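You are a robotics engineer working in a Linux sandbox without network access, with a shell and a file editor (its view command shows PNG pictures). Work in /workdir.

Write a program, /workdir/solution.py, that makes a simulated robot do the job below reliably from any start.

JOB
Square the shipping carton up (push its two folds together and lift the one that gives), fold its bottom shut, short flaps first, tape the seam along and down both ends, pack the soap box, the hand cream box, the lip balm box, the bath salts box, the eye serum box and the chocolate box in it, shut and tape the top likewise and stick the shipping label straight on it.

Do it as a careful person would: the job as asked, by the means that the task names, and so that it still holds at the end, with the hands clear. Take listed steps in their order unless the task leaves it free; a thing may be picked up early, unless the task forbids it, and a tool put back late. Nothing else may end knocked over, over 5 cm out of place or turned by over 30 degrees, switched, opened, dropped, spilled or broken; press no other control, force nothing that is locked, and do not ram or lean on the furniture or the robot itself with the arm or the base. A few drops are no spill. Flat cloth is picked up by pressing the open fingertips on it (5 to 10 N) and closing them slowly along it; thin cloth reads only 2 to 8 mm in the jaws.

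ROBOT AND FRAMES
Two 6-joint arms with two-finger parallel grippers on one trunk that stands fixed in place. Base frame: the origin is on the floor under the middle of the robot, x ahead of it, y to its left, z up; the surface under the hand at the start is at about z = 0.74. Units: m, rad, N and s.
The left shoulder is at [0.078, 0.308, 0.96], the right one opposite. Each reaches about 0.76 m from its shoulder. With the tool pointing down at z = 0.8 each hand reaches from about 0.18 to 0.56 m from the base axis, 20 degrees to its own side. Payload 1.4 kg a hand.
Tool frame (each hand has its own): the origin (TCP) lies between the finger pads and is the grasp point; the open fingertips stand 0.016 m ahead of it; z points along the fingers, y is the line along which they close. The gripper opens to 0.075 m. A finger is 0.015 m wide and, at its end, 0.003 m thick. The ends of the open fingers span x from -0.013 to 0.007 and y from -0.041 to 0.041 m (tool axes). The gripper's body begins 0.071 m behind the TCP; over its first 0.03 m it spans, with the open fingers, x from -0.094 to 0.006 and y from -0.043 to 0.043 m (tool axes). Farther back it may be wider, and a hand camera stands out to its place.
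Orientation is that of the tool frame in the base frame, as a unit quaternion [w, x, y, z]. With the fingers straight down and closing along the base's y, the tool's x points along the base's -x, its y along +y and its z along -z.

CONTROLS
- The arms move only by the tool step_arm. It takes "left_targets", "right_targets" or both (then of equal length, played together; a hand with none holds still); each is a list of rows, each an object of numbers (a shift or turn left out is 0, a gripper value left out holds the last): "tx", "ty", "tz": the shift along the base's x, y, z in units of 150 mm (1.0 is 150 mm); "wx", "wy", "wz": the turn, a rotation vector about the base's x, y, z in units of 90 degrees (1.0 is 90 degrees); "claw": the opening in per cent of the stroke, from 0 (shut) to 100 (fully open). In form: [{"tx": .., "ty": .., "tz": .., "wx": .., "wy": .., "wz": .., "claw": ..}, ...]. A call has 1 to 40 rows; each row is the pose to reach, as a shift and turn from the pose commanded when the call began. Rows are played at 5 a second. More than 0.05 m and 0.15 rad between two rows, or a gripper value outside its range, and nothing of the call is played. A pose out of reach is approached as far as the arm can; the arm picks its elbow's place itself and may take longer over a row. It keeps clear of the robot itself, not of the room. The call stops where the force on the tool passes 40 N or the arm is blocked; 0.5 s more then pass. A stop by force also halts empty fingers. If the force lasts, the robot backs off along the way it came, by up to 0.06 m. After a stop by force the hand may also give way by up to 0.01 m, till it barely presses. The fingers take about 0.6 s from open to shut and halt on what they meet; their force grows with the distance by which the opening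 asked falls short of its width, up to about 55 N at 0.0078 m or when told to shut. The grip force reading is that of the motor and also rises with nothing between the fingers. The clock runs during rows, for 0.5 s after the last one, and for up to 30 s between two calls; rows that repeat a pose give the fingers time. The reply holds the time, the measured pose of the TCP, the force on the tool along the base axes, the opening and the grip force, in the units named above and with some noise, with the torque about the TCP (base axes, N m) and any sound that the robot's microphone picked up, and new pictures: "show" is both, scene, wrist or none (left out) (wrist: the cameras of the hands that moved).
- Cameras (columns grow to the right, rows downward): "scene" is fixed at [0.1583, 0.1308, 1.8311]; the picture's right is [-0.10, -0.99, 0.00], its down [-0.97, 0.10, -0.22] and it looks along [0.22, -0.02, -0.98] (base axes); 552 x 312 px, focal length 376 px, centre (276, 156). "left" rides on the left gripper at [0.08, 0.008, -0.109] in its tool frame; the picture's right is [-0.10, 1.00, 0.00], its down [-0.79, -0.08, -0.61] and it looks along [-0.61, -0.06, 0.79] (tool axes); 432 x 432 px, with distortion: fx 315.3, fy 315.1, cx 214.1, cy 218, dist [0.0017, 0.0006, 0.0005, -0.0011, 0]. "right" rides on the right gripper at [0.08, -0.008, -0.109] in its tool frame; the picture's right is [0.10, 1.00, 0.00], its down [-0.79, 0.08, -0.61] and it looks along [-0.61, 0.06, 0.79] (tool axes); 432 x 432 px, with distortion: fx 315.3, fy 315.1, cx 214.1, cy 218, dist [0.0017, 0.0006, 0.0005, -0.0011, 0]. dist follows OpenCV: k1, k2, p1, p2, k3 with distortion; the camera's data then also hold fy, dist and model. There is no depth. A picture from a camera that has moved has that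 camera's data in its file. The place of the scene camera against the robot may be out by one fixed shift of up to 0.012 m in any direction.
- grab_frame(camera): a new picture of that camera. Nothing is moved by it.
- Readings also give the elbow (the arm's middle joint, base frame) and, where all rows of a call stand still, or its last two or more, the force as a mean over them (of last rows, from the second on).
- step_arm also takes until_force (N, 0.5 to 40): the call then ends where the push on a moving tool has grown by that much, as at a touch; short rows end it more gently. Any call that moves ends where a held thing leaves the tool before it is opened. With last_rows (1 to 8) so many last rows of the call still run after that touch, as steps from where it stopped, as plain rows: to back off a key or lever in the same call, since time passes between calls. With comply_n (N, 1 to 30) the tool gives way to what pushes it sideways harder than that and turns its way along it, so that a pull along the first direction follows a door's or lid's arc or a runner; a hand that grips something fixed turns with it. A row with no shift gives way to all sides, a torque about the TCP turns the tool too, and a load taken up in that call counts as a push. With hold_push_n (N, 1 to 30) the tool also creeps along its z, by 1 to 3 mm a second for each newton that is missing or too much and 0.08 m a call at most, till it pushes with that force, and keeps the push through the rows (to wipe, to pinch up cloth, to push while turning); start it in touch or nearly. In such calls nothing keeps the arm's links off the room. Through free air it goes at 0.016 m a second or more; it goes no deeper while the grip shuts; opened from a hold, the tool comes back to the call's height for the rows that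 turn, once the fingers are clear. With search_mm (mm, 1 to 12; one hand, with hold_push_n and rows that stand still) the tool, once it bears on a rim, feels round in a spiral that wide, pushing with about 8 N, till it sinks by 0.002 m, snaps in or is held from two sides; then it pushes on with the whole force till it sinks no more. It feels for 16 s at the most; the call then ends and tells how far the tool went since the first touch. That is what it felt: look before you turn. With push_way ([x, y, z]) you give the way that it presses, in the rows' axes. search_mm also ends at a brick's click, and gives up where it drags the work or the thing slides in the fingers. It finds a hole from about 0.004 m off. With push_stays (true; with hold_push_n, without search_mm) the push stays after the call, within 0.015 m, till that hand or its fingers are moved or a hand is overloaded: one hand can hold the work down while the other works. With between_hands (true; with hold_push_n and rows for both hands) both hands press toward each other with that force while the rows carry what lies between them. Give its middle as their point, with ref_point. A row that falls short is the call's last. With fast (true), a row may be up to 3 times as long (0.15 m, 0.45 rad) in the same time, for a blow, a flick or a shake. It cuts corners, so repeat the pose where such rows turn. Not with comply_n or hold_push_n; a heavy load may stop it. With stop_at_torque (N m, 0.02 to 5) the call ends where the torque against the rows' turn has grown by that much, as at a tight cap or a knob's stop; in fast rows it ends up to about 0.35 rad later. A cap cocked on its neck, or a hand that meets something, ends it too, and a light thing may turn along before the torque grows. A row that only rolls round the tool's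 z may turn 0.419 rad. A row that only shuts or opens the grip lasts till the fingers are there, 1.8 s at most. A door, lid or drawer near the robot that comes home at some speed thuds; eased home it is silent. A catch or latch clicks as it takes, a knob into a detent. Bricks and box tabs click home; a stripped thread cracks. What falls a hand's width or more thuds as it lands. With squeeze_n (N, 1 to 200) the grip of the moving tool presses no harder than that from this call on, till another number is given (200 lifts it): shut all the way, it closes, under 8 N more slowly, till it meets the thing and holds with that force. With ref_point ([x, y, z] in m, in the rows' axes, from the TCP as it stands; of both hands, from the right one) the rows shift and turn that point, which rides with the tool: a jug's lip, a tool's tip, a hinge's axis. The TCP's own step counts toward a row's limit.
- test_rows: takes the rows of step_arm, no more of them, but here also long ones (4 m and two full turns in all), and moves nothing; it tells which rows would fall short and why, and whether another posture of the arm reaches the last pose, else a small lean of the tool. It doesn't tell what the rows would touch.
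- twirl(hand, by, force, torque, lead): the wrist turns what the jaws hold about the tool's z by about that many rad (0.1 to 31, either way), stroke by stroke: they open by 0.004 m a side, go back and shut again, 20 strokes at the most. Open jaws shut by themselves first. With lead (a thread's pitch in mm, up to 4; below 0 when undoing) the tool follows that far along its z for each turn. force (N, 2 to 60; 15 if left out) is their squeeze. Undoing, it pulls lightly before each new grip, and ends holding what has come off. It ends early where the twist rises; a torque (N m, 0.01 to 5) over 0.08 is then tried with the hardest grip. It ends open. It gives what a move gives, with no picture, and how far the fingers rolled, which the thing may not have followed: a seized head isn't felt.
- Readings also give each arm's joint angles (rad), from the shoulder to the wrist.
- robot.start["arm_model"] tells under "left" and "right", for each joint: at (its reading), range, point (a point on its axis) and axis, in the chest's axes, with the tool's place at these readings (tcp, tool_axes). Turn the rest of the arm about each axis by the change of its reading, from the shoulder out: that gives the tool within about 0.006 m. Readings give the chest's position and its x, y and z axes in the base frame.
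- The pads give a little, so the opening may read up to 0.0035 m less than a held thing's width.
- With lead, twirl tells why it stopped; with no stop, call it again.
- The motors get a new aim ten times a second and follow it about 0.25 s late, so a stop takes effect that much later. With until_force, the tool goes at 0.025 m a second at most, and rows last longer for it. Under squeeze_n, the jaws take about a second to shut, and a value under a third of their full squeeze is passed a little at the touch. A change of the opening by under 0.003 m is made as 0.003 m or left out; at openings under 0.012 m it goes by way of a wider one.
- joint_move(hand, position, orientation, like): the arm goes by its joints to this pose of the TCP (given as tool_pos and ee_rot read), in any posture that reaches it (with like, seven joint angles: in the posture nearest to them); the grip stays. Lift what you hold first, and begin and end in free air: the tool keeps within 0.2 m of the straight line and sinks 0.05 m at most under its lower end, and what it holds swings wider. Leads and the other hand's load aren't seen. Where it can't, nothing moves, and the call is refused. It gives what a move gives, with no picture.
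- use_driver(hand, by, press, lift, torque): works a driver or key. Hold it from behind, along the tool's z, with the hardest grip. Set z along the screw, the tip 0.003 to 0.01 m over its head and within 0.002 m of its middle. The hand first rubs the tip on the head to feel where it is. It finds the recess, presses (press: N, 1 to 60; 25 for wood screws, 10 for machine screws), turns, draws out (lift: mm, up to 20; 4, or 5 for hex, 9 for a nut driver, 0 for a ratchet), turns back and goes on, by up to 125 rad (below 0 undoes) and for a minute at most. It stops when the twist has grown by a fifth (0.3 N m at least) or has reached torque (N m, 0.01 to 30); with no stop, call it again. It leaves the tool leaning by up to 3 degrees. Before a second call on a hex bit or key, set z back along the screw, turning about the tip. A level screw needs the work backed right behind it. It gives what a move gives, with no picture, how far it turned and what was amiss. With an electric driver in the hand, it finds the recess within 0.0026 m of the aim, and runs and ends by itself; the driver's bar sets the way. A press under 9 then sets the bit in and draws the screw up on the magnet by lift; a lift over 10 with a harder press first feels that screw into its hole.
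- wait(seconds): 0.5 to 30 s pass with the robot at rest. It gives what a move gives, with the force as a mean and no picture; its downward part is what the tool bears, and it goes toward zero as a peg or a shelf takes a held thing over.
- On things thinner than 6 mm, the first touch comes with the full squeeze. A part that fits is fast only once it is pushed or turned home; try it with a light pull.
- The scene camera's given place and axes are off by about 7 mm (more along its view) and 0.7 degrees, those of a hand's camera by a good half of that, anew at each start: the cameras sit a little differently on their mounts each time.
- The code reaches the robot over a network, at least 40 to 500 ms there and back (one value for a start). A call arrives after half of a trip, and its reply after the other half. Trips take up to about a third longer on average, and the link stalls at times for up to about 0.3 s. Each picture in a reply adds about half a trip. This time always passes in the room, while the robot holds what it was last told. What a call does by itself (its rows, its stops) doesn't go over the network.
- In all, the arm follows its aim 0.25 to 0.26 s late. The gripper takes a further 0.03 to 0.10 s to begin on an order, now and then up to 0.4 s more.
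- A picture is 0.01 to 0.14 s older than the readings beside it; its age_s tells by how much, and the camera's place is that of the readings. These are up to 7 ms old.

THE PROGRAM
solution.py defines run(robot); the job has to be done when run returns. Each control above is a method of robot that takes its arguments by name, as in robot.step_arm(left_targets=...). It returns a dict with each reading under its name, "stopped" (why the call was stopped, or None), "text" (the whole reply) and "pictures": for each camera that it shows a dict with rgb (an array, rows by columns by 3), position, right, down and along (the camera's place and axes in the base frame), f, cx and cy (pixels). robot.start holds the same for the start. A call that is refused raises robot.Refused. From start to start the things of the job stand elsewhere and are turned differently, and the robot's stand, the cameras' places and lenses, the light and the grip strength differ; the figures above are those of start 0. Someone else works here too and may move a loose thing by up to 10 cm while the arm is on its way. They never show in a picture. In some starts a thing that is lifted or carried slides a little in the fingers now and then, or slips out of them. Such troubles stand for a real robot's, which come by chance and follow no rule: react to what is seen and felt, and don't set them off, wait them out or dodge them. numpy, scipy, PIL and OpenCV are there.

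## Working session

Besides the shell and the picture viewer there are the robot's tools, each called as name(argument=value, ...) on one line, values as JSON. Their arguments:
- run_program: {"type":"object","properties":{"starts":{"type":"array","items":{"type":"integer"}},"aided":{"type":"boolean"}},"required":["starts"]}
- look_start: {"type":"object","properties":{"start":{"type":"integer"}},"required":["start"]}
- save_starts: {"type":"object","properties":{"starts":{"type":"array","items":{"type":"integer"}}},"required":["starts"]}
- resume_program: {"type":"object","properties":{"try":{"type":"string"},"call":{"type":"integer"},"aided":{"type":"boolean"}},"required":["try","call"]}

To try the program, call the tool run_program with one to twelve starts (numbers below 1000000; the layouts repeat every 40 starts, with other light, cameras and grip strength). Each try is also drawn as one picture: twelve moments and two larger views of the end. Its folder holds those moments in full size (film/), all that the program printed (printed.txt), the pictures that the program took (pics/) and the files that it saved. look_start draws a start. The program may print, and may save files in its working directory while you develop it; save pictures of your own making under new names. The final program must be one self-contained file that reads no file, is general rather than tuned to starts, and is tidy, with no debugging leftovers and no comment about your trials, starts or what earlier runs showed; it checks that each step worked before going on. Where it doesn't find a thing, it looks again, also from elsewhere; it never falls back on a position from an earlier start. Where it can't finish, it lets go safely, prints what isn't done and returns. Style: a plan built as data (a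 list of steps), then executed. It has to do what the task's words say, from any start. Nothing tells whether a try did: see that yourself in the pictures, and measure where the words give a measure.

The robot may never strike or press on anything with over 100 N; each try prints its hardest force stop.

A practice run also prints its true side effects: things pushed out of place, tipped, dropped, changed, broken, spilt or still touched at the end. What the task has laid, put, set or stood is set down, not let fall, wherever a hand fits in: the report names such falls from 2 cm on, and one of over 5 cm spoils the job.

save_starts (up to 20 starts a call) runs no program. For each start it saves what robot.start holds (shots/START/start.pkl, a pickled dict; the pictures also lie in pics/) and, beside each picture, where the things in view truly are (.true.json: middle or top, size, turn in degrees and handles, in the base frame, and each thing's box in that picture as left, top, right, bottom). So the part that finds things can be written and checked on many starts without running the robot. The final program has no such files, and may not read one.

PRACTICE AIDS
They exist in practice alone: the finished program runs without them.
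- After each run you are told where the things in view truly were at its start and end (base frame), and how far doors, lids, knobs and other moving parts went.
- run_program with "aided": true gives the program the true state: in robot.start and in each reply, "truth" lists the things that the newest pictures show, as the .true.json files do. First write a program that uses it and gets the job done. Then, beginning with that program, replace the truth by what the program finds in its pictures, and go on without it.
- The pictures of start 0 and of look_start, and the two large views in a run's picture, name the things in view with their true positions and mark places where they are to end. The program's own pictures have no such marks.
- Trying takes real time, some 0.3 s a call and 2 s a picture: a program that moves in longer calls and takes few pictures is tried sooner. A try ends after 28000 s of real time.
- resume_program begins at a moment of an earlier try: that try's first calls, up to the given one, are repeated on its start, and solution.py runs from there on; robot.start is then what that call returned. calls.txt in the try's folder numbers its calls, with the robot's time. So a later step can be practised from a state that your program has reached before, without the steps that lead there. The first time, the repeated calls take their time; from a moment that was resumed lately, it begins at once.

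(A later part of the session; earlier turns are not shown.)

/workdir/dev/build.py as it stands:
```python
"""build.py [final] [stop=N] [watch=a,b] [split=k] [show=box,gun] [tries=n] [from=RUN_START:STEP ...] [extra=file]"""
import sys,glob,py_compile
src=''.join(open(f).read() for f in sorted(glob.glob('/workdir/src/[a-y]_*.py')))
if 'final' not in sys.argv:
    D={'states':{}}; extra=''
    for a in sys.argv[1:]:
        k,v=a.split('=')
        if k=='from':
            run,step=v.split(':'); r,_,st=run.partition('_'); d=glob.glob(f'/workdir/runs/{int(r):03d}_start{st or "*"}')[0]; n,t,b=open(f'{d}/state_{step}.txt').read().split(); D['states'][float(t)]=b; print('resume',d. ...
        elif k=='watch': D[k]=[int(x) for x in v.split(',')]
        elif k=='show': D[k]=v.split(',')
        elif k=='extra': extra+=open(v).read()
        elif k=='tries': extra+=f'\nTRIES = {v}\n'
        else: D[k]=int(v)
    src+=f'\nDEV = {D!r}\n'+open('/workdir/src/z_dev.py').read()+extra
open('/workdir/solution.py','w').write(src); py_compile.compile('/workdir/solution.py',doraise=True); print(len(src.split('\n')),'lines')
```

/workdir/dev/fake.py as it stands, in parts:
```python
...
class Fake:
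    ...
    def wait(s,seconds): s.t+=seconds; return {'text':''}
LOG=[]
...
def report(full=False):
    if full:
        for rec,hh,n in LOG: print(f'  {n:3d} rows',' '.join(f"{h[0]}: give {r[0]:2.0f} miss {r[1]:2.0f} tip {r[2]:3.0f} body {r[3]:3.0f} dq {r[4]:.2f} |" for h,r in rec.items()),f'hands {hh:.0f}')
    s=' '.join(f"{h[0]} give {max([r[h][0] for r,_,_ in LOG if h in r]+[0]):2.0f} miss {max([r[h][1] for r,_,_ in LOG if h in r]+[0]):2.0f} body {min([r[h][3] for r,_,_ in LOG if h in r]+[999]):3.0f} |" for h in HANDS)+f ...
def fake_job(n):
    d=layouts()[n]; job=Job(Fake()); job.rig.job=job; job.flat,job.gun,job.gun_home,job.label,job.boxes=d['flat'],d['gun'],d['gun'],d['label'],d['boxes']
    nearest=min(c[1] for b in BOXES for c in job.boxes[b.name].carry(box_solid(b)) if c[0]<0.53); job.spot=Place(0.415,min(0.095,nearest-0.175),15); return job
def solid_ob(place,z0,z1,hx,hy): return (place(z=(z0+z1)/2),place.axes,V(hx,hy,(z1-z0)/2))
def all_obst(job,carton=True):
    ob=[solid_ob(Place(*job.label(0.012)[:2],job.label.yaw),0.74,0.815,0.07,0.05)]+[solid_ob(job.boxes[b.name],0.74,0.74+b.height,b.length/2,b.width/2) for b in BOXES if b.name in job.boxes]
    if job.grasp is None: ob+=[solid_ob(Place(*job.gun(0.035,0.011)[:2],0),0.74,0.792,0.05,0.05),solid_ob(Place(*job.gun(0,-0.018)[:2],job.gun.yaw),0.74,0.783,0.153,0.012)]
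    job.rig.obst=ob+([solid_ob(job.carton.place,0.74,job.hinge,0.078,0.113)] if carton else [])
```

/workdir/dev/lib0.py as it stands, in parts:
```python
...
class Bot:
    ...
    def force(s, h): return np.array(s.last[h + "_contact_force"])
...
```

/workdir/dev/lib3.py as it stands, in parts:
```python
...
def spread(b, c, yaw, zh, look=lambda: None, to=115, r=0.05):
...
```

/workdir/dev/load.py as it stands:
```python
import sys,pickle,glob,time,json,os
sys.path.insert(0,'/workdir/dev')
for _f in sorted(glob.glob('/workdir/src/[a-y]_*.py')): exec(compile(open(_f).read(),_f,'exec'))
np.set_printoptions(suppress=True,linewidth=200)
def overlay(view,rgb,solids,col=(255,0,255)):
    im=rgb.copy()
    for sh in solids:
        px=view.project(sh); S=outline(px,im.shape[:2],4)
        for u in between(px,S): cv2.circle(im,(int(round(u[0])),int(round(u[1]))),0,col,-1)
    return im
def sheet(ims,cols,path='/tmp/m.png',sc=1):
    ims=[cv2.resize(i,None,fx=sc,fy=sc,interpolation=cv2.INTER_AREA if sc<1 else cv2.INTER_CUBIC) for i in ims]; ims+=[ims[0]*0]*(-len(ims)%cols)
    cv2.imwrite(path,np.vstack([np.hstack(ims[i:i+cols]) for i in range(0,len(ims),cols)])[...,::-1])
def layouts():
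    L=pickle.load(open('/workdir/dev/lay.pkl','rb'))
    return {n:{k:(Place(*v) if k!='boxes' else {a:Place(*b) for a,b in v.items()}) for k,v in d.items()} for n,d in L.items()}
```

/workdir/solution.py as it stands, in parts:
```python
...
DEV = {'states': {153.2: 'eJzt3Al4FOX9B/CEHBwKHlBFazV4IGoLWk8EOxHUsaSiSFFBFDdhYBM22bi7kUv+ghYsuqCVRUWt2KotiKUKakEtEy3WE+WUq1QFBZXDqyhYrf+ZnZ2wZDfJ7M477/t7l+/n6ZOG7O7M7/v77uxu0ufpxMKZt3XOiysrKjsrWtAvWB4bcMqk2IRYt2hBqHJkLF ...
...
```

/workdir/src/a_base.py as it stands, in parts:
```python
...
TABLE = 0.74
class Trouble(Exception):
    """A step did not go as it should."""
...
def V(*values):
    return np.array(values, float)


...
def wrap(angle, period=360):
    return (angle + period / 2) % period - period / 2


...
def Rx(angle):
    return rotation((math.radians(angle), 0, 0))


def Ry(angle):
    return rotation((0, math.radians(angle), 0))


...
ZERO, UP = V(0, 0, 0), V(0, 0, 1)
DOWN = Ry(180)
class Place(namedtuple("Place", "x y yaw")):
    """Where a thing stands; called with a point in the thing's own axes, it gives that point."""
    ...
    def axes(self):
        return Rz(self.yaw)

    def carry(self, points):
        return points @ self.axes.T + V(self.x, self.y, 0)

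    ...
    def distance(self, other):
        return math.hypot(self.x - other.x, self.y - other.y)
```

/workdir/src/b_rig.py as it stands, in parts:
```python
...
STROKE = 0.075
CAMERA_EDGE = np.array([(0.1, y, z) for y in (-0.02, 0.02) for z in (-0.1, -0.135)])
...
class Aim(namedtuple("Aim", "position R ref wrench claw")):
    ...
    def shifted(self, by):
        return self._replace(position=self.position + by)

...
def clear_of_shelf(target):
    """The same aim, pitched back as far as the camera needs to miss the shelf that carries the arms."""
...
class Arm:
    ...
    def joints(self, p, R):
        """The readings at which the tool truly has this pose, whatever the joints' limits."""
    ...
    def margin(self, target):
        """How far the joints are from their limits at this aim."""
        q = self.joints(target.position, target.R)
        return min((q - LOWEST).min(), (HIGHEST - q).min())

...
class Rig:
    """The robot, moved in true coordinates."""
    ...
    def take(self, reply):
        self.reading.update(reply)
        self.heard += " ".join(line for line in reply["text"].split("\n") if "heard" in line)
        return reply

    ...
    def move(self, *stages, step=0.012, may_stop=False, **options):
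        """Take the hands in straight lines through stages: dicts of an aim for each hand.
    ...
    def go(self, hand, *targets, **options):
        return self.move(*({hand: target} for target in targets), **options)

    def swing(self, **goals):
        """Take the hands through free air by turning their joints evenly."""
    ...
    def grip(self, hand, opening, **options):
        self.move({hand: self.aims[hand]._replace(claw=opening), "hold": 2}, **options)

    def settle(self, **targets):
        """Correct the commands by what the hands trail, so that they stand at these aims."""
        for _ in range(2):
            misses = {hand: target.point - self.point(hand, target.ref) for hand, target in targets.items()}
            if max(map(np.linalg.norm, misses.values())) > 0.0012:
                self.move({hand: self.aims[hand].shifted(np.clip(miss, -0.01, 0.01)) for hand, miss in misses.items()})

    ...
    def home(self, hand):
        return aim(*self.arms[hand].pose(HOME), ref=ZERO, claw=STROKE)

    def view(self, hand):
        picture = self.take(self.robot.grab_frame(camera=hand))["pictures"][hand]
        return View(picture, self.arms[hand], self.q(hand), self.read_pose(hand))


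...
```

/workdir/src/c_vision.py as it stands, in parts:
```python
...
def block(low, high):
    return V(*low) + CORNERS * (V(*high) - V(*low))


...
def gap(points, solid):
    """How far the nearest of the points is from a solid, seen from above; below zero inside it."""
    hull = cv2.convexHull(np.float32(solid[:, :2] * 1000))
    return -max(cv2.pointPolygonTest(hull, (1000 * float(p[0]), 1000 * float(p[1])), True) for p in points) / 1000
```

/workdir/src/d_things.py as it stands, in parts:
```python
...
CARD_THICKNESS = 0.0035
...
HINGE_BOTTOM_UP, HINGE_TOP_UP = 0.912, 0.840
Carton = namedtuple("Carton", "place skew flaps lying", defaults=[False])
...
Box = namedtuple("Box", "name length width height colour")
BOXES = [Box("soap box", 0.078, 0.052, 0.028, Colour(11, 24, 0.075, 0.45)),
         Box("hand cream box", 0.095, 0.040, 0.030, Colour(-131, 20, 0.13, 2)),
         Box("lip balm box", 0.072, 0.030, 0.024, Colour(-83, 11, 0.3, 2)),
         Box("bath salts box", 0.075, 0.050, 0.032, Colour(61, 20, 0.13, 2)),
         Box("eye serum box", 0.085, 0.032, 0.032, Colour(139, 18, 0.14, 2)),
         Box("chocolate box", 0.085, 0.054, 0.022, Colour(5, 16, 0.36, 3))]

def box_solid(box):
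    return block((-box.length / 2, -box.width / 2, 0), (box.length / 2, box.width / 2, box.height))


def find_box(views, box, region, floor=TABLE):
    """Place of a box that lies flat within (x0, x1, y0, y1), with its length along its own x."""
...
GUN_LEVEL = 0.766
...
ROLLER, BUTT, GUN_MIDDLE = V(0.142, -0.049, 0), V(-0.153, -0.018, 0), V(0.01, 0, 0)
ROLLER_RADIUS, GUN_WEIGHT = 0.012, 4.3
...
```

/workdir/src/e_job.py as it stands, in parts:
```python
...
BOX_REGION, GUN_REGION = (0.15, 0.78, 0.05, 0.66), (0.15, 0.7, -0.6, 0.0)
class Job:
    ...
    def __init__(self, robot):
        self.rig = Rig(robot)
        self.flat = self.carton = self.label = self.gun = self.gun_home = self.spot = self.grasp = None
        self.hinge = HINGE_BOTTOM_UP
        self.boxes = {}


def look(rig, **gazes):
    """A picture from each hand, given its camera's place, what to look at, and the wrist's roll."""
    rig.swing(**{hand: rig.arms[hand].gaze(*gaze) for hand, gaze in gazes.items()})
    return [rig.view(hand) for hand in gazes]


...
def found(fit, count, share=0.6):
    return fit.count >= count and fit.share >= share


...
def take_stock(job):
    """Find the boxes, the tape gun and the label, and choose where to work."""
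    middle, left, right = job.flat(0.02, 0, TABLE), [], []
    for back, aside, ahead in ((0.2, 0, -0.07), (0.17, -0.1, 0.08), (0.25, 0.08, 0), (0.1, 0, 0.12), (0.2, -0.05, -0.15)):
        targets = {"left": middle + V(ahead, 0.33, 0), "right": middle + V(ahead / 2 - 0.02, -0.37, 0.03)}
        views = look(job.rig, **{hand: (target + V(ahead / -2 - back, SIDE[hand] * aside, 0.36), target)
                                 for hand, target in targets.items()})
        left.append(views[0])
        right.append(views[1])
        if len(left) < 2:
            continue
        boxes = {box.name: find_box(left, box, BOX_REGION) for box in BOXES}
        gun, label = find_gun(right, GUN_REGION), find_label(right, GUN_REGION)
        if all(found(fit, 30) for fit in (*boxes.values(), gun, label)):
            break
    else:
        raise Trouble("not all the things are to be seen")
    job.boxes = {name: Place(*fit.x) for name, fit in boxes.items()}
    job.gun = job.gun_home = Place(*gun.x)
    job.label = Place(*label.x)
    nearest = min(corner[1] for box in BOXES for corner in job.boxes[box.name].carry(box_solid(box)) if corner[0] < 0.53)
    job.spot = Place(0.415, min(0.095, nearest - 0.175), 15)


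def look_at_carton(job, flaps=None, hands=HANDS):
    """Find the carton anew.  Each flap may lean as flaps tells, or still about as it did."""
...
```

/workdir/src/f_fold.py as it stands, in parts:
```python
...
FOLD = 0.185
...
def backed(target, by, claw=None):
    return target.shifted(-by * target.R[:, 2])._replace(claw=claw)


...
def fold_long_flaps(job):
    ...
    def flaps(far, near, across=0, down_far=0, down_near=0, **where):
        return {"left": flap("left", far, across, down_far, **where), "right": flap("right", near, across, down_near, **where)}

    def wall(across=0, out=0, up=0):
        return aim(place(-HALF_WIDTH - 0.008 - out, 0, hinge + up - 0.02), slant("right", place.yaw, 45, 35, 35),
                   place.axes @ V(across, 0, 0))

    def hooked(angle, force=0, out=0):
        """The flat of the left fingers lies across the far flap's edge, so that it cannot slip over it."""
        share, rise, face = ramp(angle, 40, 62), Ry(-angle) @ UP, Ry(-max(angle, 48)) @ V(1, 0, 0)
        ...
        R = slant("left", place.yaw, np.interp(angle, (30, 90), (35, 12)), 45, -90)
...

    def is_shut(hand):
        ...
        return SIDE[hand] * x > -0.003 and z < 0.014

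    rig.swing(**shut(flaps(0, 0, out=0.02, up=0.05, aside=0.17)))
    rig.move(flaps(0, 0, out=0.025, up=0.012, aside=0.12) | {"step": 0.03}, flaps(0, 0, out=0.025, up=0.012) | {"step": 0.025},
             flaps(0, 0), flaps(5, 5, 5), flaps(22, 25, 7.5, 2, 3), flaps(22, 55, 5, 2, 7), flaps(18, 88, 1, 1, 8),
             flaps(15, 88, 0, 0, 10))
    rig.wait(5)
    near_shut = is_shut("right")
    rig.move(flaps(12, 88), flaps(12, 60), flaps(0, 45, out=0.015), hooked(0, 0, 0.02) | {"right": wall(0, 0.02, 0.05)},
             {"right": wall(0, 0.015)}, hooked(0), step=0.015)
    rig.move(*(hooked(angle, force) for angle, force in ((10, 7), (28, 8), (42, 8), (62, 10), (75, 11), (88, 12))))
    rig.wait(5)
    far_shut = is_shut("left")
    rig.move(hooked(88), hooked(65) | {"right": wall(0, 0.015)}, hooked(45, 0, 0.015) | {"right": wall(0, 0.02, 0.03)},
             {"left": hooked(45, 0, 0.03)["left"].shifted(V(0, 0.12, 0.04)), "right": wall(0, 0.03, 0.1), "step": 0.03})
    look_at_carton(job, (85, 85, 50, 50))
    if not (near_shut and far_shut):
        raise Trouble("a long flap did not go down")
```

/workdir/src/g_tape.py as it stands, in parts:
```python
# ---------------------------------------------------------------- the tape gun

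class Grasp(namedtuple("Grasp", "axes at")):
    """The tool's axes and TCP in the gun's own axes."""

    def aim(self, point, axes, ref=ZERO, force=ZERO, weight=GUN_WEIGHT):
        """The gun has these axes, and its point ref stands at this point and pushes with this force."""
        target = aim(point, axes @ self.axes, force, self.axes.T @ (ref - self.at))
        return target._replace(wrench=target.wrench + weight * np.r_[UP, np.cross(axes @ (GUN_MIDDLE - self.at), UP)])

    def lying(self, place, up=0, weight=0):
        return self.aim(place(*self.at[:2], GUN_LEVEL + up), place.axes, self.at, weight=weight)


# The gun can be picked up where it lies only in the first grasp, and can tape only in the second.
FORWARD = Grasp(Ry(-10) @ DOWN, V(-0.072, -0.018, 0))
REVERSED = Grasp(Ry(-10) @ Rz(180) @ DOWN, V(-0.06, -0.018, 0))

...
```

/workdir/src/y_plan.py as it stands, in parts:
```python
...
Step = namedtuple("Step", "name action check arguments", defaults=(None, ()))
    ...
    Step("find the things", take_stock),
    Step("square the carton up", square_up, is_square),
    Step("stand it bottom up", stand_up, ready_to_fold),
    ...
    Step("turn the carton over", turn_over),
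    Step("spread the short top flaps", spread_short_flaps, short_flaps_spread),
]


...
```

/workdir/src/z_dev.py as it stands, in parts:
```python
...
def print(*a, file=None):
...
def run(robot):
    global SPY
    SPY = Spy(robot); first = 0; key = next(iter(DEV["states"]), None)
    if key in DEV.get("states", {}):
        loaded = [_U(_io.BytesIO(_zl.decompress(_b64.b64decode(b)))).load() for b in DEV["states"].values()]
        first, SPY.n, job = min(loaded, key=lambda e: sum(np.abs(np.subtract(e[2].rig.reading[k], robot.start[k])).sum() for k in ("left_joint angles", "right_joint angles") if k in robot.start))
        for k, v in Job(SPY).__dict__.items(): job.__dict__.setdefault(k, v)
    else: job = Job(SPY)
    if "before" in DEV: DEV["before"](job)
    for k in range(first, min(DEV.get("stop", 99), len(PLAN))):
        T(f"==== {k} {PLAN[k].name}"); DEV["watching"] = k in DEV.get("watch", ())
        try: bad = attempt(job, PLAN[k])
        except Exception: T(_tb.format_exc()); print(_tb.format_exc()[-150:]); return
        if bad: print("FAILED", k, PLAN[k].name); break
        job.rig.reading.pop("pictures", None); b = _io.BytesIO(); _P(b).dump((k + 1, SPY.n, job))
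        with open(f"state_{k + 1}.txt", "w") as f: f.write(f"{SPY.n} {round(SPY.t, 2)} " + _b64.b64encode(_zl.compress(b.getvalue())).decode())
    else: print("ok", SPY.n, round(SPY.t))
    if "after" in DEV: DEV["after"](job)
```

View /tmp/m.png

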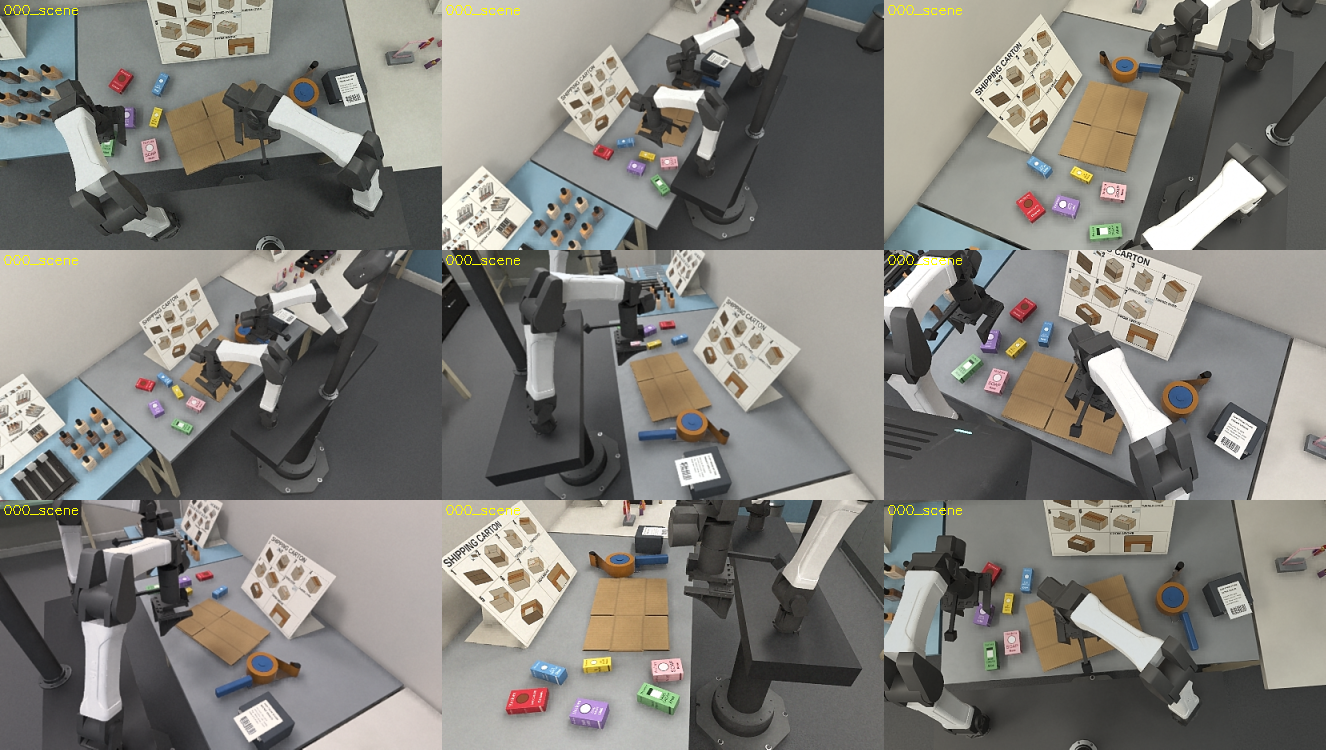

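```bash
cd /workdir
python3 - <<'E'
p='/workdir/src/g_tape.py'; s=open(p).read()
old=s[s.index('class Grasp('):s.index('# The gun can be picked')]
s=s.replace(old,'')
s=s.replace('FORWARD = Grasp(Ry(-10) @ DOWN, V(-0.072, -0.018, 0))','FORWARD = Grasp(Ry(-10) @ DOWN, V(-0.072, -0.018, 0), GUN_LEVEL)')
s=s.replace('V(-0.06, -0.018, 0))','V(-0.06, -0.018, 0), GUN_LEVEL)')
s=s.replace('# ---------------------------------------------------------------- the tape gun\n\n\n','# ---------------------------------------------------------------- the tape gun\n\n')
open(p,'w').write(s)
p='/workdir/src/e_job.py'; s=open(p).read()
s=s.replace('''def look(rig, **gazes):''','''class Grasp(namedtuple("Grasp", "axes at level")):
    """The tool's axes and TCP in a thing's own axes, and the height of their origin when it lies on the table."""

    def aim(self, point, axes, ref=ZERO, force=ZERO, weight=GUN_WEIGHT):
        """The thing has these axes, and its point ref stands at this point and pushes with this force."""
        target = aim(point, axes @ self.axes, force, self.axes.T @ (ref - self.at))
        return target._replace(wrench=target.wrench + weight * np.r_[UP, np.cross(axes @ (GUN_MIDDLE - self.at), UP)])

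    def lying(self, place, up=0, weight=0):
        return self.aim(place(*self.at) + (self.level + up) * UP, place.axes, self.at, weight=weight)


def look(rig, **gazes):''')
s=s.replace('''    job.boxes = {name: Place(*fit.x) for name, fit in boxes.items()}''','''    job.boxes = {name: Place(*fit.x[:2], wrap(fit.x[2], 180)) for name, fit in boxes.items()}''')
s=s.replace('''    nearest = min(corner[1] for box in BOXES for corner in job.boxes[box.name].carry(box_solid(box)) if corner[0] < 0.53)
    job.spot = Place(0.415, min(0.095, nearest - 0.175), 15)
''','''    nearest = min(place.y for place in job.boxes.values() if place.x < 0.55)
    job.spot = Place(0.412, np.clip(max(nearest - 0.245, job.gun.y + 0.29), 0.035, 0.095), 15)
''')
open(p,'w').write(s)
p='/workdir/src/f_fold.py'; s=open(p).read()
old=s[s.index('    rig.move(flaps(12, 88), flaps(12, 60)'):s.index('    look_at_carton(job, (85, 85, 50, 50))')]
new='''    rig.move(flaps(12, 88), flaps(12, 60), flaps(0, 45, out=0.015), step=0.015)
    for more in (0, 2, 4):
        rig.move(hooked(0, 0, 0.02) | {"right": wall(0, 0.02, 0.05)}, {"right": wall(0, 0.015)}, hooked(0), step=0.015)
        rig.move(hooked(10, 7), hooked(28, 8), hooked(42, 8), hooked(52, 11 + more) | {"hold": 3},
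                 hooked(62, 11 + more) | {"hold": 2}, hooked(75, 10), hooked(88, 12), may_stop=True)
        rig.wait(5)
        far_shut = is_shut("left")
        rig.move(hooked(88), hooked(65) | {"right": wall(0, 0.015)}, hooked(45, 0, 0.015) | {"right": wall(0, 0.02, 0.03)})
        if far_shut:
            break
    rig.move({"left": hooked(45, 0, 0.03)["left"].shifted(V(0, 0.12, 0.04)), "right": wall(0, 0.03, 0.1)}, step=0.03)
'''
s=s.replace(old,new)
open(p,'w').write(s)
E
cat > src/i_pack.py <<'E'
# ---------------------------------------------------------------- packing

# Where each box goes: across and along the carton, and how high above its floor.  The ends take one layer only, since
# the short flaps dip in there.  The hand is nearly as long as the carton, hence each box's tilt and offset of the grasp.
Berth = namedtuple("Berth", "across along level tilt offset")
BERTHS = {"soap box": Berth(0.026, 0.047, 0, 0, -0.014), "hand cream box": Berth(0.028, -0.05, 0, 8, 0.026),
          "lip balm box": Berth(0.031, 0, 0.03, 4, 0), "bath salts box": Berth(-0.028, -0.044, 0, 8, 0.02),
          "eye serum box": Berth(-0.027, 0.047, 0, 0, -0.014), "chocolate box": Berth(-0.026, 0, 0.032, 4, 0)}
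FLOOR = 2 * CARD_THICKNESS
HAND_OUTLINE = np.array([(x, side * y, z) for x, y, z in ((-0.094, 0.043, -0.08), (-0.045, 0.043, -0.1), (0.006, 0.043, -0.1),
                                                          (0.06, 0.02, -0.12), (0.11, 0.02, -0.135)) for side in (1, -1)])
SPREAD_CARTON = block((-0.08, -0.178, 0), (0.08, 0.178, 0))


def box_grasp(tilt, offset):
    return Grasp(Ry(-tilt) @ DOWN, V(-offset, 0, 0.023), TABLE)


def packing_grasp(box):
    return box_grasp(*BERTHS[box.name][3:])


def reaches(job, target):
    return job.rig.arms["left"].margin(target) > 0.03 and np.allclose(clear_of_shelf(target).R, target.R)


def grasp_for(job, box, place):
    """The grasp for packing if the arm reaches the box so, else the most upright one that it can take."""
    grasps = [packing_grasp(box)] + [box_grasp(tilt, np.sign(tilt) * 0.2 * box.length)
                                     for tilt in sorted(range(-30, 49, 3), key=abs)]
    return next((grasp for grasp in grasps if all(reaches(job, grasp.lying(place, up)) for up in (0, 0.02))), grasps[-1])


def hand_room(job, grasp, place):
    """How far the hand that takes a box at this place is from the carton with its flaps spread."""
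    target, carton = grasp.lying(place), job.carton.place if job.hinge == HINGE_TOP_UP else job.spot._replace(yaw=10)
    return gap(HAND_OUTLINE @ target.R.T + target.position, carton.carry(SPREAD_CARTON))


def free_place(job, box):
    """Where the box can lie within easy reach, with room for the fingers, on the part of the table that is known."""
    others = [job.boxes[other.name].carry(box_solid(other)) for other in BOXES if other != box and other.name in job.boxes]
    others += [] if job.carton else [job.flat.carry(block((-0.124, -FOLD - 0.04, 0), (0.124, FOLD + 0.04, 0)))]
    rim = np.array([(x * (box.length / 2 + 0.005), y * (box.width / 2 + 0.02), 0) for x in (-1, -0.5, 0, 0.5, 1) for y in (-1, 0, 1)])
    grasp, (x0, y1) = packing_grasp(box), job.corner

    def merit(place):
        if not reaches(job, grasp.lying(place, 0.04)):
            return -9
        room = min([hand_room(job, grasp, place) - 0.01] + [gap(place.carry(rim), other) for other in others])
        return min(room, 0.015) - 0.02 * place.distance(Place(0.4, 0.38, 0)) - 0.00005 * abs(place.yaw)

    return max(map(Place._make, itertools.product(np.arange(x0, 0.54, 0.015), np.arange(y1, 0.26, -0.015), (-20, 0, 20))), key=merit)


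def look_at_box(job, box):
    """Find the box anew, and end with the open fingers over it."""
    rig = job.rig
    for _ in range(4):
        old = job.boxes[box.name]
        target = grasp_for(job, box, old).lying(old)
        rig.swing(left=backed(target, 0.12, STROKE).shifted(0.03 * UP))
        views = [rig.view("left")]
        fit = find_box(views, box, (old.x - 0.06, old.x + 0.06, old.y - 0.06, old.y + 0.06))
        for middle in (old(z=TABLE), V(0.35, 0.4, TABLE), V(0.55, 0.35, TABLE), V(0.42, 0.2, TABLE)):
            if not found(fit, 40, 0.7):
                fit = find_box(look(rig, left=(middle + V(-0.14, 0.03, 0.38), middle)), box, BOX_REGION)
        if not found(fit, 40, 0.7):
            break
        job.boxes[box.name] = new = Place(*fit.x[:2], wrap(fit.x[2], 180))
        if new.distance(old) < 0.01 and abs(new.yaw - old.yaw) < 10:
            return new
    raise Trouble(f"the {box.name} is not to be seen")


def holds_box(rig, box):
    return abs(rig.opening("left") + 0.0015 - box.width) < 0.005


def pick_box(job, box):
    rig, place = job.rig, look_at_box(job, box)
    grasp = grasp_for(job, box, place)
    target, opening = grasp.lying(place), min(box.width + 0.026, STROKE)
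    rig.move({"left": backed(target, 0.04, opening), "step": 0.02}, {"left": target}, step=0.008)
    rig.settle(left=target)
    rig.grip("left", 0, squeeze_n=25)
    if not holds_box(rig, box):
        rig.grip("left", opening)
        raise Trouble(f"the {box.name} is not between the fingers")
    rig.go("left", grasp.lying(place, 0.05))
    return grasp


def set_down(job, box, target, gape):
    rig = job.rig
    if not holds_box(rig, box):
        raise Trouble(f"the {box.name} slipped out")
    rig.go("left", target.shifted(0.008 * UP))
    rig.settle(left=target.shifted(0.008 * UP))
    rig.go("left", rig.aims["left"].shifted(-0.012 * UP), step=0.005)
    rig.grip("left", box.width + gape, squeeze_n=200)


def put_aside(job, box, grasp):
    """Lay the box that is held at a free place."""
    place = free_place(job, box)
    job.rig.go("left", grasp.lying(place, 0.05), step=0.025)
    set_down(job, box, grasp.lying(place), 0.016)
    job.boxes[box.name] = place
    job.rig.go("left", backed(grasp.lying(place), 0.06), step=0.02)


def crowding(job):
    """The boxes that could not be picked up once the carton stands at its spot."""
    return [box for box in BOXES if hand_room(job, grasp_for(job, box, job.boxes[box.name]), job.boxes[box.name]) < 0.004]


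def clear_spot(job):
    for box in crowding(job):
        put_aside(job, box, pick_box(job, box))


def berth_of(job, box):
    berth, carton = BERTHS[box.name], job.carton.place
    return Place(*carton(berth.across, berth.along)[:2], carton.yaw - 90), FLOOR + berth.level


def pack(job, box):
    """Take the box as its berth needs, by way of a free place if it lies out of reach for that, and set it in."""
    rig, wanted = job.rig, packing_grasp(box)
    grasp = pick_box(job, box)
    if not np.allclose(grasp.axes, wanted.axes):
        put_aside(job, box, grasp)
        grasp = pick_box(job, box)
    carton, (place, level) = job.carton.place, berth_of(job, box)
    middle = Place(*carton(0, 0.2 * BERTHS[box.name].along)[:2], place.yaw)
    entry = Place(*carton(0, 0.2)[:2], place.yaw + 25)
    rig.go("left", grasp.lying(job.boxes[box.name], 0.165), step=0.025)
    rig.go("left", grasp.lying(entry, 0.17), grasp.lying(middle, 0.16), step=0.025)
    rig.go("left", grasp.lying(middle, level + 0.09), grasp.lying(place, level + 0.04), step=0.015)
    set_down(job, box, grasp.lying(place, level), 0.006)
    del job.boxes[box.name]
    rig.move({"left": grasp.lying(place, level + 0.04)}, {"left": grasp.lying(middle, level + 0.09), "step": 0.02},
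             {"left": grasp.lying(middle, 0.19)._replace(claw=STROKE), "step": 0.025})


def is_packed(job, box):
    place, level = berth_of(job, box)
    fit = find_box([job.rig.view("left")], box, (place.x - 0.05, place.x + 0.05, place.y - 0.05, place.y + 0.05), TABLE + level)
    return found(fit, 30, 0.5) and place.distance(Place(*fit.x)) < 0.015
E
python3 - <<'E'
p='/workdir/src/e_job.py'; s=open(p).read()
s=s.replace("self.spot = self.grasp = None","self.spot = self.corner = self.grasp = None")
s=s.replace('''    nearest = min(place.y''','''    xs, ys, _ = np.transpose(list(job.boxes.values()))
    job.corner = max(xs.min(), 0.31), max(ys.max(), min(ys.mean() + 0.17, 0.5))
    nearest = min(place.y''')
open(p,'w').write(s)
p='/workdir/src/y_plan.py'; s=open(p).read()
s=s.replace('''    Step("square the carton up"''','''    Step("clear the spot to work at", clear_spot),
    Step("square the carton up"''')
s=s.replace('''short_flaps_spread),
''','''short_flaps_spread),
    *(Step(f"pack the {box.name}", pack, is_packed, (box,)) for box in BOXES),
''')
open(p,'w').write(s)
p='/workdir/dev/fake.py'; s=open(p).read()
old=s[s.index("    nearest=min(c[1]"):s.index("def solid_ob")]
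s=s.replace(old,'''    job.boxes={k:v._replace(yaw=wrap(v.yaw,180)) for k,v in job.boxes.items()}
    src=open('/workdir/src/e_job.py').read(); import textwrap; exec(textwrap.dedent(src[src.index('    xs, ys, _ ='):src.index('def look_at_carton')]),globals(),{'job':job}); return job
''')
open(p,'w').write(s)
E
cat > dev/dpack.py <<'E'
exec(open('/workdir/dev/fake.py').read())
Rig.settle=lambda s,**k:None
holds_box=lambda rig,box:True
def look_at_box(job,box):
    old=job.boxes[box.name]; job.rig.held={'left':box.width}
    all_obst(job,False); job.rig.obst=[o for o in job.rig.obst if np.hypot(o[0][0]-old.x,o[0][1]-old.y)>0.001]+walls(job)
    job.rig.swing(left=backed(grasp_for(job,box,old).lying(old),0.12,STROKE).shifted(0.03*UP)); return old
def walls(job):
    if not job.carton: return []
    P=job.carton.place; out=[]
    for s in (1,-1):
        out.append((P(s*0.0768,0,0.8275),P.axes,V(0.0018,0.11,0.0875))); out.append((P(0,s*0.1118,0.79),P.axes,V(0.075,0.0018,0.05)))
        R=P.axes@Rx(-s*66); out.append((P(0,s*0.11,0.84)+R@V(0,s*0.0018,0.0355),R,V(0.072,0.0018,0.0355)))
    return out
_pa=put_aside
def put_aside(job,box,grasp):
    _pa(job,box,grasp); p=job.boxes[box.name]; t=math.degrees(math.atan2(grasp.axes[0,2],-grasp.axes[2,2]))
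    others=[job.boxes[o.name].carry(box_solid(o)) for o in BOXES if o!=box and o.name in job.boxes]
    MSG.append(f"{box.name[:3]}{t:.0f}>({p.x:.2f},{p.y:.2f},g{min([gap(p.carry(box_solid(box)),o) for o in others]+[0.099])*1000:.0f})")
for n in map(int,sys.argv[1].split(',')) if len(sys.argv)>1 else range(40):
    if n==10: continue
    job=fake_job(n); MSG=[]; t0=time.time(); clear_spot(job); a=report() if LOG else ''; MSG.append('|')
    job.hinge=HINGE_TOP_UP; job.carton=Carton(job.spot._replace(yaw=10),0,(-66,-66,0,0)); worst=[]
    job.rig.swing(left=job.rig.home('left')); LOG.clear()
    for box in BOXES:
        pack(job,box); worst.append(min(r['left'][3] for r,_,_ in LOG)); miss=max(r['left'][1] for r,_,_ in LOG); give=max(r['left'][0] for r,_,_ in LOG[-5:-2])
        worst[-1]=f"{worst[-1]:.0f}"+(f"m{miss:.0f}" if miss>2 else "")+(f"g{give:.0f}" if give>1 else "")
        if len(sys.argv)>2: print(box.name)
        report(len(sys.argv)>2)
    print(n,f"y{job.spot.y:.3f}",' '.join(MSG),'clear',' '.join(worst),f"{time.time()-t0:.0f}s",flush=True)
E
timeout 570 python3 dev/dpack.py 13,0,2,5,8,15,17,23,26,32,34,35
```

```text
13 y0.065 | eye18>(0.41,0.38,g99) cho21>(0.41,0.38,g99) clear 6 4 1 4 5 6 1s
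0 y0.092 lip4>(0.50,0.52,g32) | eye3>(0.39,0.38,g99) cho24>(0.39,0.38,g99) clear 6 4 1 4 5 6 1s
2 y0.035 lip4>(0.40,0.29,g35) | soa-9>(0.42,0.47,g41) han-3>(0.40,0.47,g43) eye3>(0.40,0.38,g29) clear 0 4 1 4 5 6 2s
5 y0.079 | eye27>(0.40,0.38,g99) cho30>(0.40,0.38,g99) clear 6 4 1 4 5 6 1s
8 y0.095 | eye18>(0.40,0.38,g99) cho36>(0.40,0.38,g99) clear 6 4 1 4 5 6 1s
15 y0.035 soa-6>(0.45,0.41,g15) lip4>(0.31,0.29,g29) eye0>(0.49,0.34,g9) | cho12>(0.40,0.38,g99) clear 6 4 1 4 5 6 2s
17 y0.035 soa0>(0.49,0.43,g30) lip4>(0.39,0.43,g27) eye27>(0.39,0.28,g36) | cho15>(0.40,0.38,g99) clear 6 4 1 4 5 6 8s
23 y0.035 soa0>(0.41,0.40,g44) lip4>(0.51,0.40,g30) eye21>(0.50,0.38,g-8) | cho18>(0.41,0.38,g99) clear 2 4 -2 4 5 6 1s
26 y0.095 | soa-24>(0.40,0.37,g37) han-24>(0.40,0.37,g43) clear 6 1 1 4 5 6 2s
32 y0.095 | eye30>(0.40,0.38,g99) cho39>(0.40,0.38,g99) clear 6 4 1 4 5 6 1s
34 y0.035 soa0>(0.40,0.43,g57) lip4>(0.51,0.42,g30) eye3>(0.33,0.37,g26) | han-3>(0.40,0.43,g18) cho3>(0.40,0.39,g99) clear 6 4 1 4 5 6 2s
35 y0.095 | soa48>(0.45,0.48,g8) han-18>(0.54,0.32,g24) clear -47 3 1 4 5 6 2s
```

```bash
cd /workdir; python3 - <<'E'
exec(open('/workdir/dev/fake.py').read())
job=fake_job(35); arm=job.rig.arms['left']; box=BOXES[0]; p=job.boxes[box.name]; print(p)
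for tilt in range(-6,-40,-4):
  for off in (-0.016,-0.028):
    t=box_grasp(tilt,off).lying(p); print(tilt,off,arm.joints(t.position,t.R).round(2),round(arm.margin(t),2),(t.position+CAMERA_EDGE@t.R.T)[:,[0,2]].round(3).tolist()[:2])
E
timeout 570 python3 dev/dpack.py 2 v | head -24
```

```text
Place(x=0.215, y=0.311, yaw=20.0)
-6 -0.016 [-0.16  0.32  2.5   0.43  1.55  0.19] 0.55 [[0.153, 0.873], [0.157, 0.908]]
-6 -0.028 [-0.17  0.35  2.45  0.45  1.55  0.18] 0.6 [[0.165, 0.873], [0.168, 0.908]]
-10 -0.016 [-0.17  0.38  2.43  0.5   1.54  0.18] 0.61 [[0.161, 0.879], [0.166, 0.913]]
-10 -0.028 [-0.18  0.41  2.38  0.52  1.54  0.17] 0.66 [[0.172, 0.879], [0.178, 0.913]]
-14 -0.016 [-0.18  0.45  2.37  0.57  1.53  0.17] 0.67 [[0.168, 0.884], [0.176, 0.918]]
-14 -0.028 [-0.19  0.47  2.31  0.59  1.53  0.16] 0.73 [[0.18, 0.884], [0.188, 0.918]]
-18 -0.016 [-0.19  0.51  2.3   0.64  1.52  0.16] 0.74 [[0.177, 0.889], [0.187, 0.922]]
-18 -0.028 [-0.19  0.54  2.25  0.67  1.52  0.15] 0.79 [[0.188, 0.889], [0.198, 0.922]]
-22 -0.016 [-0.19  0.57  2.24  0.71  1.51  0.15] 0.8 [[0.185, 0.893], [0.197, 0.926]]
-22 -0.028 [-0.2   0.6   2.18  0.74  1.51  0.14] 0.79 [[0.196, 0.893], [0.209, 0.926]]
-26 -0.016 [-0.2   0.64  2.17  0.78  1.5   0.14] 0.74 [[0.194, 0.897], [0.208, 0.928]]
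-26 -0.028 [-0.2   0.66  2.12  0.81  1.51  0.13] 0.71 [[0.205, 0.897], [0.219, 0.928]]
-30 -0.016 [-0.2   0.7   2.11  0.85  1.5   0.13] 0.68 [[0.202, 0.9], [0.219, 0.93]]
-30 -0.028 [-0.21  0.73  2.05  0.88  1.5   0.12] 0.64 [[0.214, 0.9], [0.23, 0.93]]
-34 -0.016 [-0.21  0.77  2.05  0.92  1.49  0.12] 0.61 [[0.212, 0.902], [0.23, 0.931]]
-34 -0.028 [-0.21  0.79  1.99  0.95  1.49  0.11] 0.57 [[0.223, 0.902], [0.241, 0.931]]
-38 -0.016 [-0.21  0.83  1.98  0.99  1.48  0.11] 0.54 [[0.221, 0.903], [0.241, 0.931]]
-38 -0.028 [-0.21  0.86  1.92  1.02  1.49  0.11] 0.5 [[0.232, 0.903], [0.252, 0.931]]
soap box
    9 rows l: give  0 miss  0 tip  50 body  65 dq 0.08 | hands 313
   12 rows l: give  0 miss  0 tip   4 body   0 dq 0.08 | hands 400
    3 rows l: give  0 miss  0 tip   6 body   3 dq 0.00 | hands 430
    5 rows l: give  0 miss  0 tip  13 body   9 dq 0.04 | hands 414
   11 rows l: give  0 miss  0 tip  24 body  44 dq 0.16 | hands 435
    4 rows l: give  0 miss  0 tip  14 body  26 dq 0.03 | hands 659
    3 rows l: give  0 miss  0 tip   2 body  22 dq 0.01 | hands 670
    3 rows l: give  0 miss  0 tip   2 body  17 dq 0.00 | hands 673
    4 rows l: give  0 miss  0 tip  18 body  20 dq 0.06 | hands 659
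    4 rows l: give  0 miss  0 tip  62 body  84 dq 0.07 | hands 636
   12 rows l: give  0 miss  0 tip   7 body  17 dq 0.07 | hands 633
    3 rows l: give  0 miss  0 tip   7 body  25 dq 0.00 | hands 671
    5 rows l: give  0 miss  0 tip  17 body  27 dq 0.03 | hands 655
    5 rows l: give  0 miss  0 tip  57 body  76 dq 0.09 | hands 627
   19 rows l: give  0 miss  0 tip  36 body  37 dq 0.19 | hands 219
   10 rows l: give  0 miss  0 tip  16 body   6 dq 0.07 | hands 222
    3 rows l: give  0 miss  0 tip  16 body   6 dq 0.03 | hands 302
    3 rows l: give  0 miss  0 tip  10 body   6 dq 0.01 | hands 313
    3 rows l: give  0 miss  0 tip  10 body   6 dq 0.00 | hands 316
   12 rows l: give  3 miss  0 tip  13 body   6 dq 0.13 | hands 218
hand cream box
   14 rows l: give  0 miss  0 tip  23 body  45 dq 0.09 | hands 238
   12 rows l: give  0 miss  0 tip   7 body  17 dq 0.07 | hands 481
```

```bash
cd /workdir; python3 - <<'E'
p='/workdir/src/i_pack.py'; s=open(p).read()
s=s.replace('''box_grasp(tilt, np.sign(tilt) * 0.2 * box.length)
                                     for tilt in sorted(range(-30, 49, 3), key=abs)]''','''box_grasp(tilt, np.clip(tilt / 60, -0.3, 0.25) * box.length)
                                     for tilt in sorted(range(-39, 49, 3), key=abs)]''')
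s=s.replace('def free_place(job, box):','def free_place(job, box, held):')
s=s.replace('''        if not reaches(job, grasp.lying(place, 0.04)):
            return -9
        room = min([hand_room(job, grasp, place) - 0.01] + [gap(place.carry(rim), other) for other in others])
        return min(room, 0.015) - 0.02 * place.distance(Place(0.4, 0.38, 0)) - 0.00005 * abs(place.yaw)

    return max(map(Place._make, itertools.product(np.arange(x0, 0.54, 0.015), np.arange(y1, 0.26, -0.015), (-20, 0, 20))), key=merit)
''','''        if not reaches(job, held.lying(place)):
            return -9
        rooms = [hand_room(job, grasp, place) - 0.01 for grasp in (held, wanted)] + [gap(place.carry(rim), other) for other in others]
        return (min(*rooms, 0.015) + 0.015 * reaches(job, wanted.lying(place, 0.04))
                - 0.02 * place.distance(Place(0.4, 0.38, 0)) - 0.00005 * abs(place.yaw))

    return max(map(Place._make, itertools.product(np.arange(x0, x1, 0.015), np.arange(y1, 0.26, -0.015), (-20, 0, 20))), key=merit)
''')
s=s.replace("grasp, (x0, y1) = packing_grasp(box), job.corner","wanted, (x0, x1, y1) = packing_grasp(box), job.bench")
s=s.replace("place = free_place(job, box)","place = free_place(job, box, grasp)")
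s=s.replace("min(box.width + 0.026, STROKE)","box.width + 0.02")
s=s.replace("Berth(0.031, 0, 0.03","Berth(0.029, 0, 0.03")
open(p,'w').write(s)
p='/workdir/src/e_job.py'; s=open(p).read()
s=s.replace("self.corner","self.bench").replace("job.corner = max(xs.min(), 0.31), ","job.bench = max(xs.min(), 0.31), xs.max(), ")
open(p,'w').write(s)
p='/workdir/src/z_dev.py'; s=open(p).read()
s=s.replace('''    if "before" in DEV''','''    first += DEV.get("shift", 0)
    if "before" in DEV''')
open(p,'w').write(s)
E
timeout 570 python3 dev/dpack.py 2>&1 | cut -c1-200
cat > /tmp/x.py <<'E'
def _before(job):
    job.spot=Place(0.412,0.065,15); job.bench=(0.39,0.63,0.5); job.boxes={k:v._replace(yaw=wrap(v.yaw,180)) for k,v in job.boxes.items()}
DEV["before"]=_before
E
python3 dev/build.py from=76_13:14 shift=1 tries=1 show=box extra=/tmp/x.py
```

```text
0 y0.092 lip4>(0.50,0.52,g32) | eye6>(0.39,0.38,g99) cho21>(0.39,0.38,g99) clear 6 4 3 4 5 6 2s
1 y0.043 eye0>(0.40,0.47,g44) | soa-15>(0.46,0.32,g22) han-21>(0.43,0.30,g-11) clear 2 2 3 4 5 6 2s
2 y0.035 lip4>(0.40,0.29,g35) | soa-9>(0.42,0.47,g41) han-6>(0.40,0.47,g43) eye3>(0.40,0.38,g29) clear 2 4 3 4 5 6 3s
3 y0.035 soa0>(0.41,0.38,g35) lip4>(0.41,0.30,g34) | eye24>(0.41,0.38,g99) cho24>(0.41,0.38,g99) clear 6 4 3 4 5 6 2s
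4 y0.095 | soa-9>(0.37,0.36,g-0) han-6>(0.46,0.41,g19) cho9>(0.40,0.38,g99) clear 1 4 3 4 5 6 2s
5 y0.079 | eye27>(0.40,0.38,g99) cho30>(0.40,0.38,g99) clear 6 4 3 4 5 6 2s
6 y0.089 | eye18>(0.40,0.38,g99) cho42>(0.40,0.38,g99) clear 6 4 3 4 5 6 2s
7 y0.035 soa0>(0.40,0.48,g34) eye15>(0.39,0.30,g23) | cho24>(0.40,0.38,g99) clear 6 4 3 4 5 6 2s
8 y0.095 | eye18>(0.40,0.38,g99) cho36>(0.40,0.38,g99) clear 6 4 3 4 5 6 2s
9 y0.074 soa0>(0.39,0.45,g23) | eye24>(0.39,0.38,g99) cho33>(0.39,0.38,g99) clear 6 4 3 4 5 6 2s
11 y0.035 | han-6>(0.40,0.48,g51) clear 6 4 3 4 5 6 1s
12 y0.095 | eye24>(0.42,0.38,g99) cho30>(0.42,0.38,g99) clear 6 4 3 4 5 6 2s
13 y0.065 | eye18>(0.41,0.38,g99) cho21>(0.41,0.38,g99) clear 6 4 3 4 5 6 1s
14 y0.095 | soa-9>(0.33,0.35,g32) han0>(0.34,0.50,g13) clear 6 4 3 4 5 6 2s
15 y0.035 soa-9>(0.45,0.41,g15) lip4>(0.31,0.29,g29) eye0>(0.49,0.34,g9) | cho12>(0.40,0.38,g99) clear 6 4 3 4 5 6 2s
16 y0.066 eye9>(0.36,0.48,g39) | soa-12>(0.36,0.30,g32) han-9>(0.36,0.32,g28) cho6>(0.40,0.38,g99) clear 6 4 3 4 5 6 2s
17 y0.035 soa0>(0.49,0.43,g30) lip4>(0.39,0.43,g27) eye24>(0.40,0.29,g16) | cho15>(0.40,0.38,g99) clear 6 4 3 4 5 6 2s
18 y0.082 | han0>(0.35,0.36,g34) eye12>(0.40,0.38,g99) cho24>(0.40,0.38,g99) clear 6 4 3 4 5 6 2s
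19 y0.065 | han-3>(0.36,0.48,g36) clear 6 4 3 4 5 6 1s
20 y0.035 eye0>(0.40,0.44,g30) | han-6>(0.51,0.29,g29) clear 6 4 -1 4 5 6 1s
21 y0.035 soa0>(0.41,0.45,g44) | eye18>(0.41,0.39,g99) cho18>(0.41,0.39,g99) clear 6 4 3 4 5 6 2s
22 y0.095 eye0>(0.52,0.32,g26) | han0>(0.34,0.33,g16) cho12>(0.40,0.38,g99) clear 6 4 3 4 5 6 2s
23 y0.035 soa0>(0.41,0.40,g44) lip4>(0.51,0.40,g30) eye21>(0.50,0.38,g-8) | cho18>(0.41,0.38,g99) clear 2 4 -2 4 5 6 2s
24 y0.095 | soa-9>(0.31,0.34,g14) han-9>(0.49,0.34,g26) eye3>(0.40,0.38,g89) cho6>(0.40,0.38,g99) clear 5 4 3 4 5 6 2s
25 y0.065 | han-3>(0.36,0.48,g36) clear 6 4 3 4 5 6 1s
26 y0.095 | soa-21>(0.40,0.37,g37) han-18>(0.40,0.37,g43) clear 6 4 3 4 5 6 2s
27 y0.035 lip4>(0.44,0.32,g40) eye15>(0.40,0.49,g42) | han0>(0.34,0.38,g26) cho12>(0.40,0.38,g99) clear 6 4 3 4 5 6 3s
28 y0.095 eye6>(0.51,0.45,g-14) | han-3>(0.40,0.36,g41) cho6>(0.40,0.39,g99) clear 6 4 -0 4 5 6 2s
29 y0.095 soa0>(0.40,0.38,g35) | eye24>(0.40,0.38,g99) cho33>(0.40,0.38,g99) clear 6 4 3 4 -0 6 2s
30 y0.095 | eye18>(0.41,0.38,g99) cho24>(0.41,0.38,g99) clear 6 4 3 4 5 6 1s
31 y0.035 soa0>(0.40,0.44,g47) lip4>(0.51,0.47,g30) | eye21>(0.40,0.38,g99) cho21>(0.40,0.38,g99) clear 6 4 3 4 5 6 2s
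32 y0.095 | eye30>(0.40,0.38,g99) cho39>(0.40,0.38,g99) clear 6 4 3 4 5 6 2s
33 y0.058 | han0>(0.37,0.36,g30) eye9>(0.40,0.38,g99) cho15>(0.40,0.38,g99) clear 6 4 3 4 5 6 2s
34 y0.035 soa0>(0.40,0.43,g57) lip4>(0.51,0.42,g30) eye3>(0.33,0.37,g26) | han-6>(0.40,0.43,g18) cho6>(0.40,0.39,g99) clear 6 4 3 4 5 6 3s
35 y0.095 | soa-30>(0.34,0.33,g-10) han-15>(0.34,0.33,g-15) clear -8 -6 3 4 5 6 1s
36 y0.095 | soa-12>(0.37,0.36,g45) han-12>(0.39,0.36,g25) cho6>(0.40,0.37,g99) clear 6 2 3 4 5 6 2s
37 y0.035 eye0>(0.40,0.50,g34) | soa-12>(0.37,0.30,g35) han-9>(0.37,0.30,g25) cho6>(0.40,0.38,g99) clear 6 4 3 4 5 6 2s
38 y0.095 | eye30>(0.41,0.37,g99) cho24>(0.41,0.37,g99) clear 6 4 3 4 5 6 2s
39 y0.035 soa0>(0.40,0.45,g44) lip4>(0.51,0.45,g30) | eye9>(0.40,0.39,g99) cho9>(0.40,0.39,g99) clear 6 4 3 4 5 6 2s
resume 076_start13 call 114
1670 lines
```

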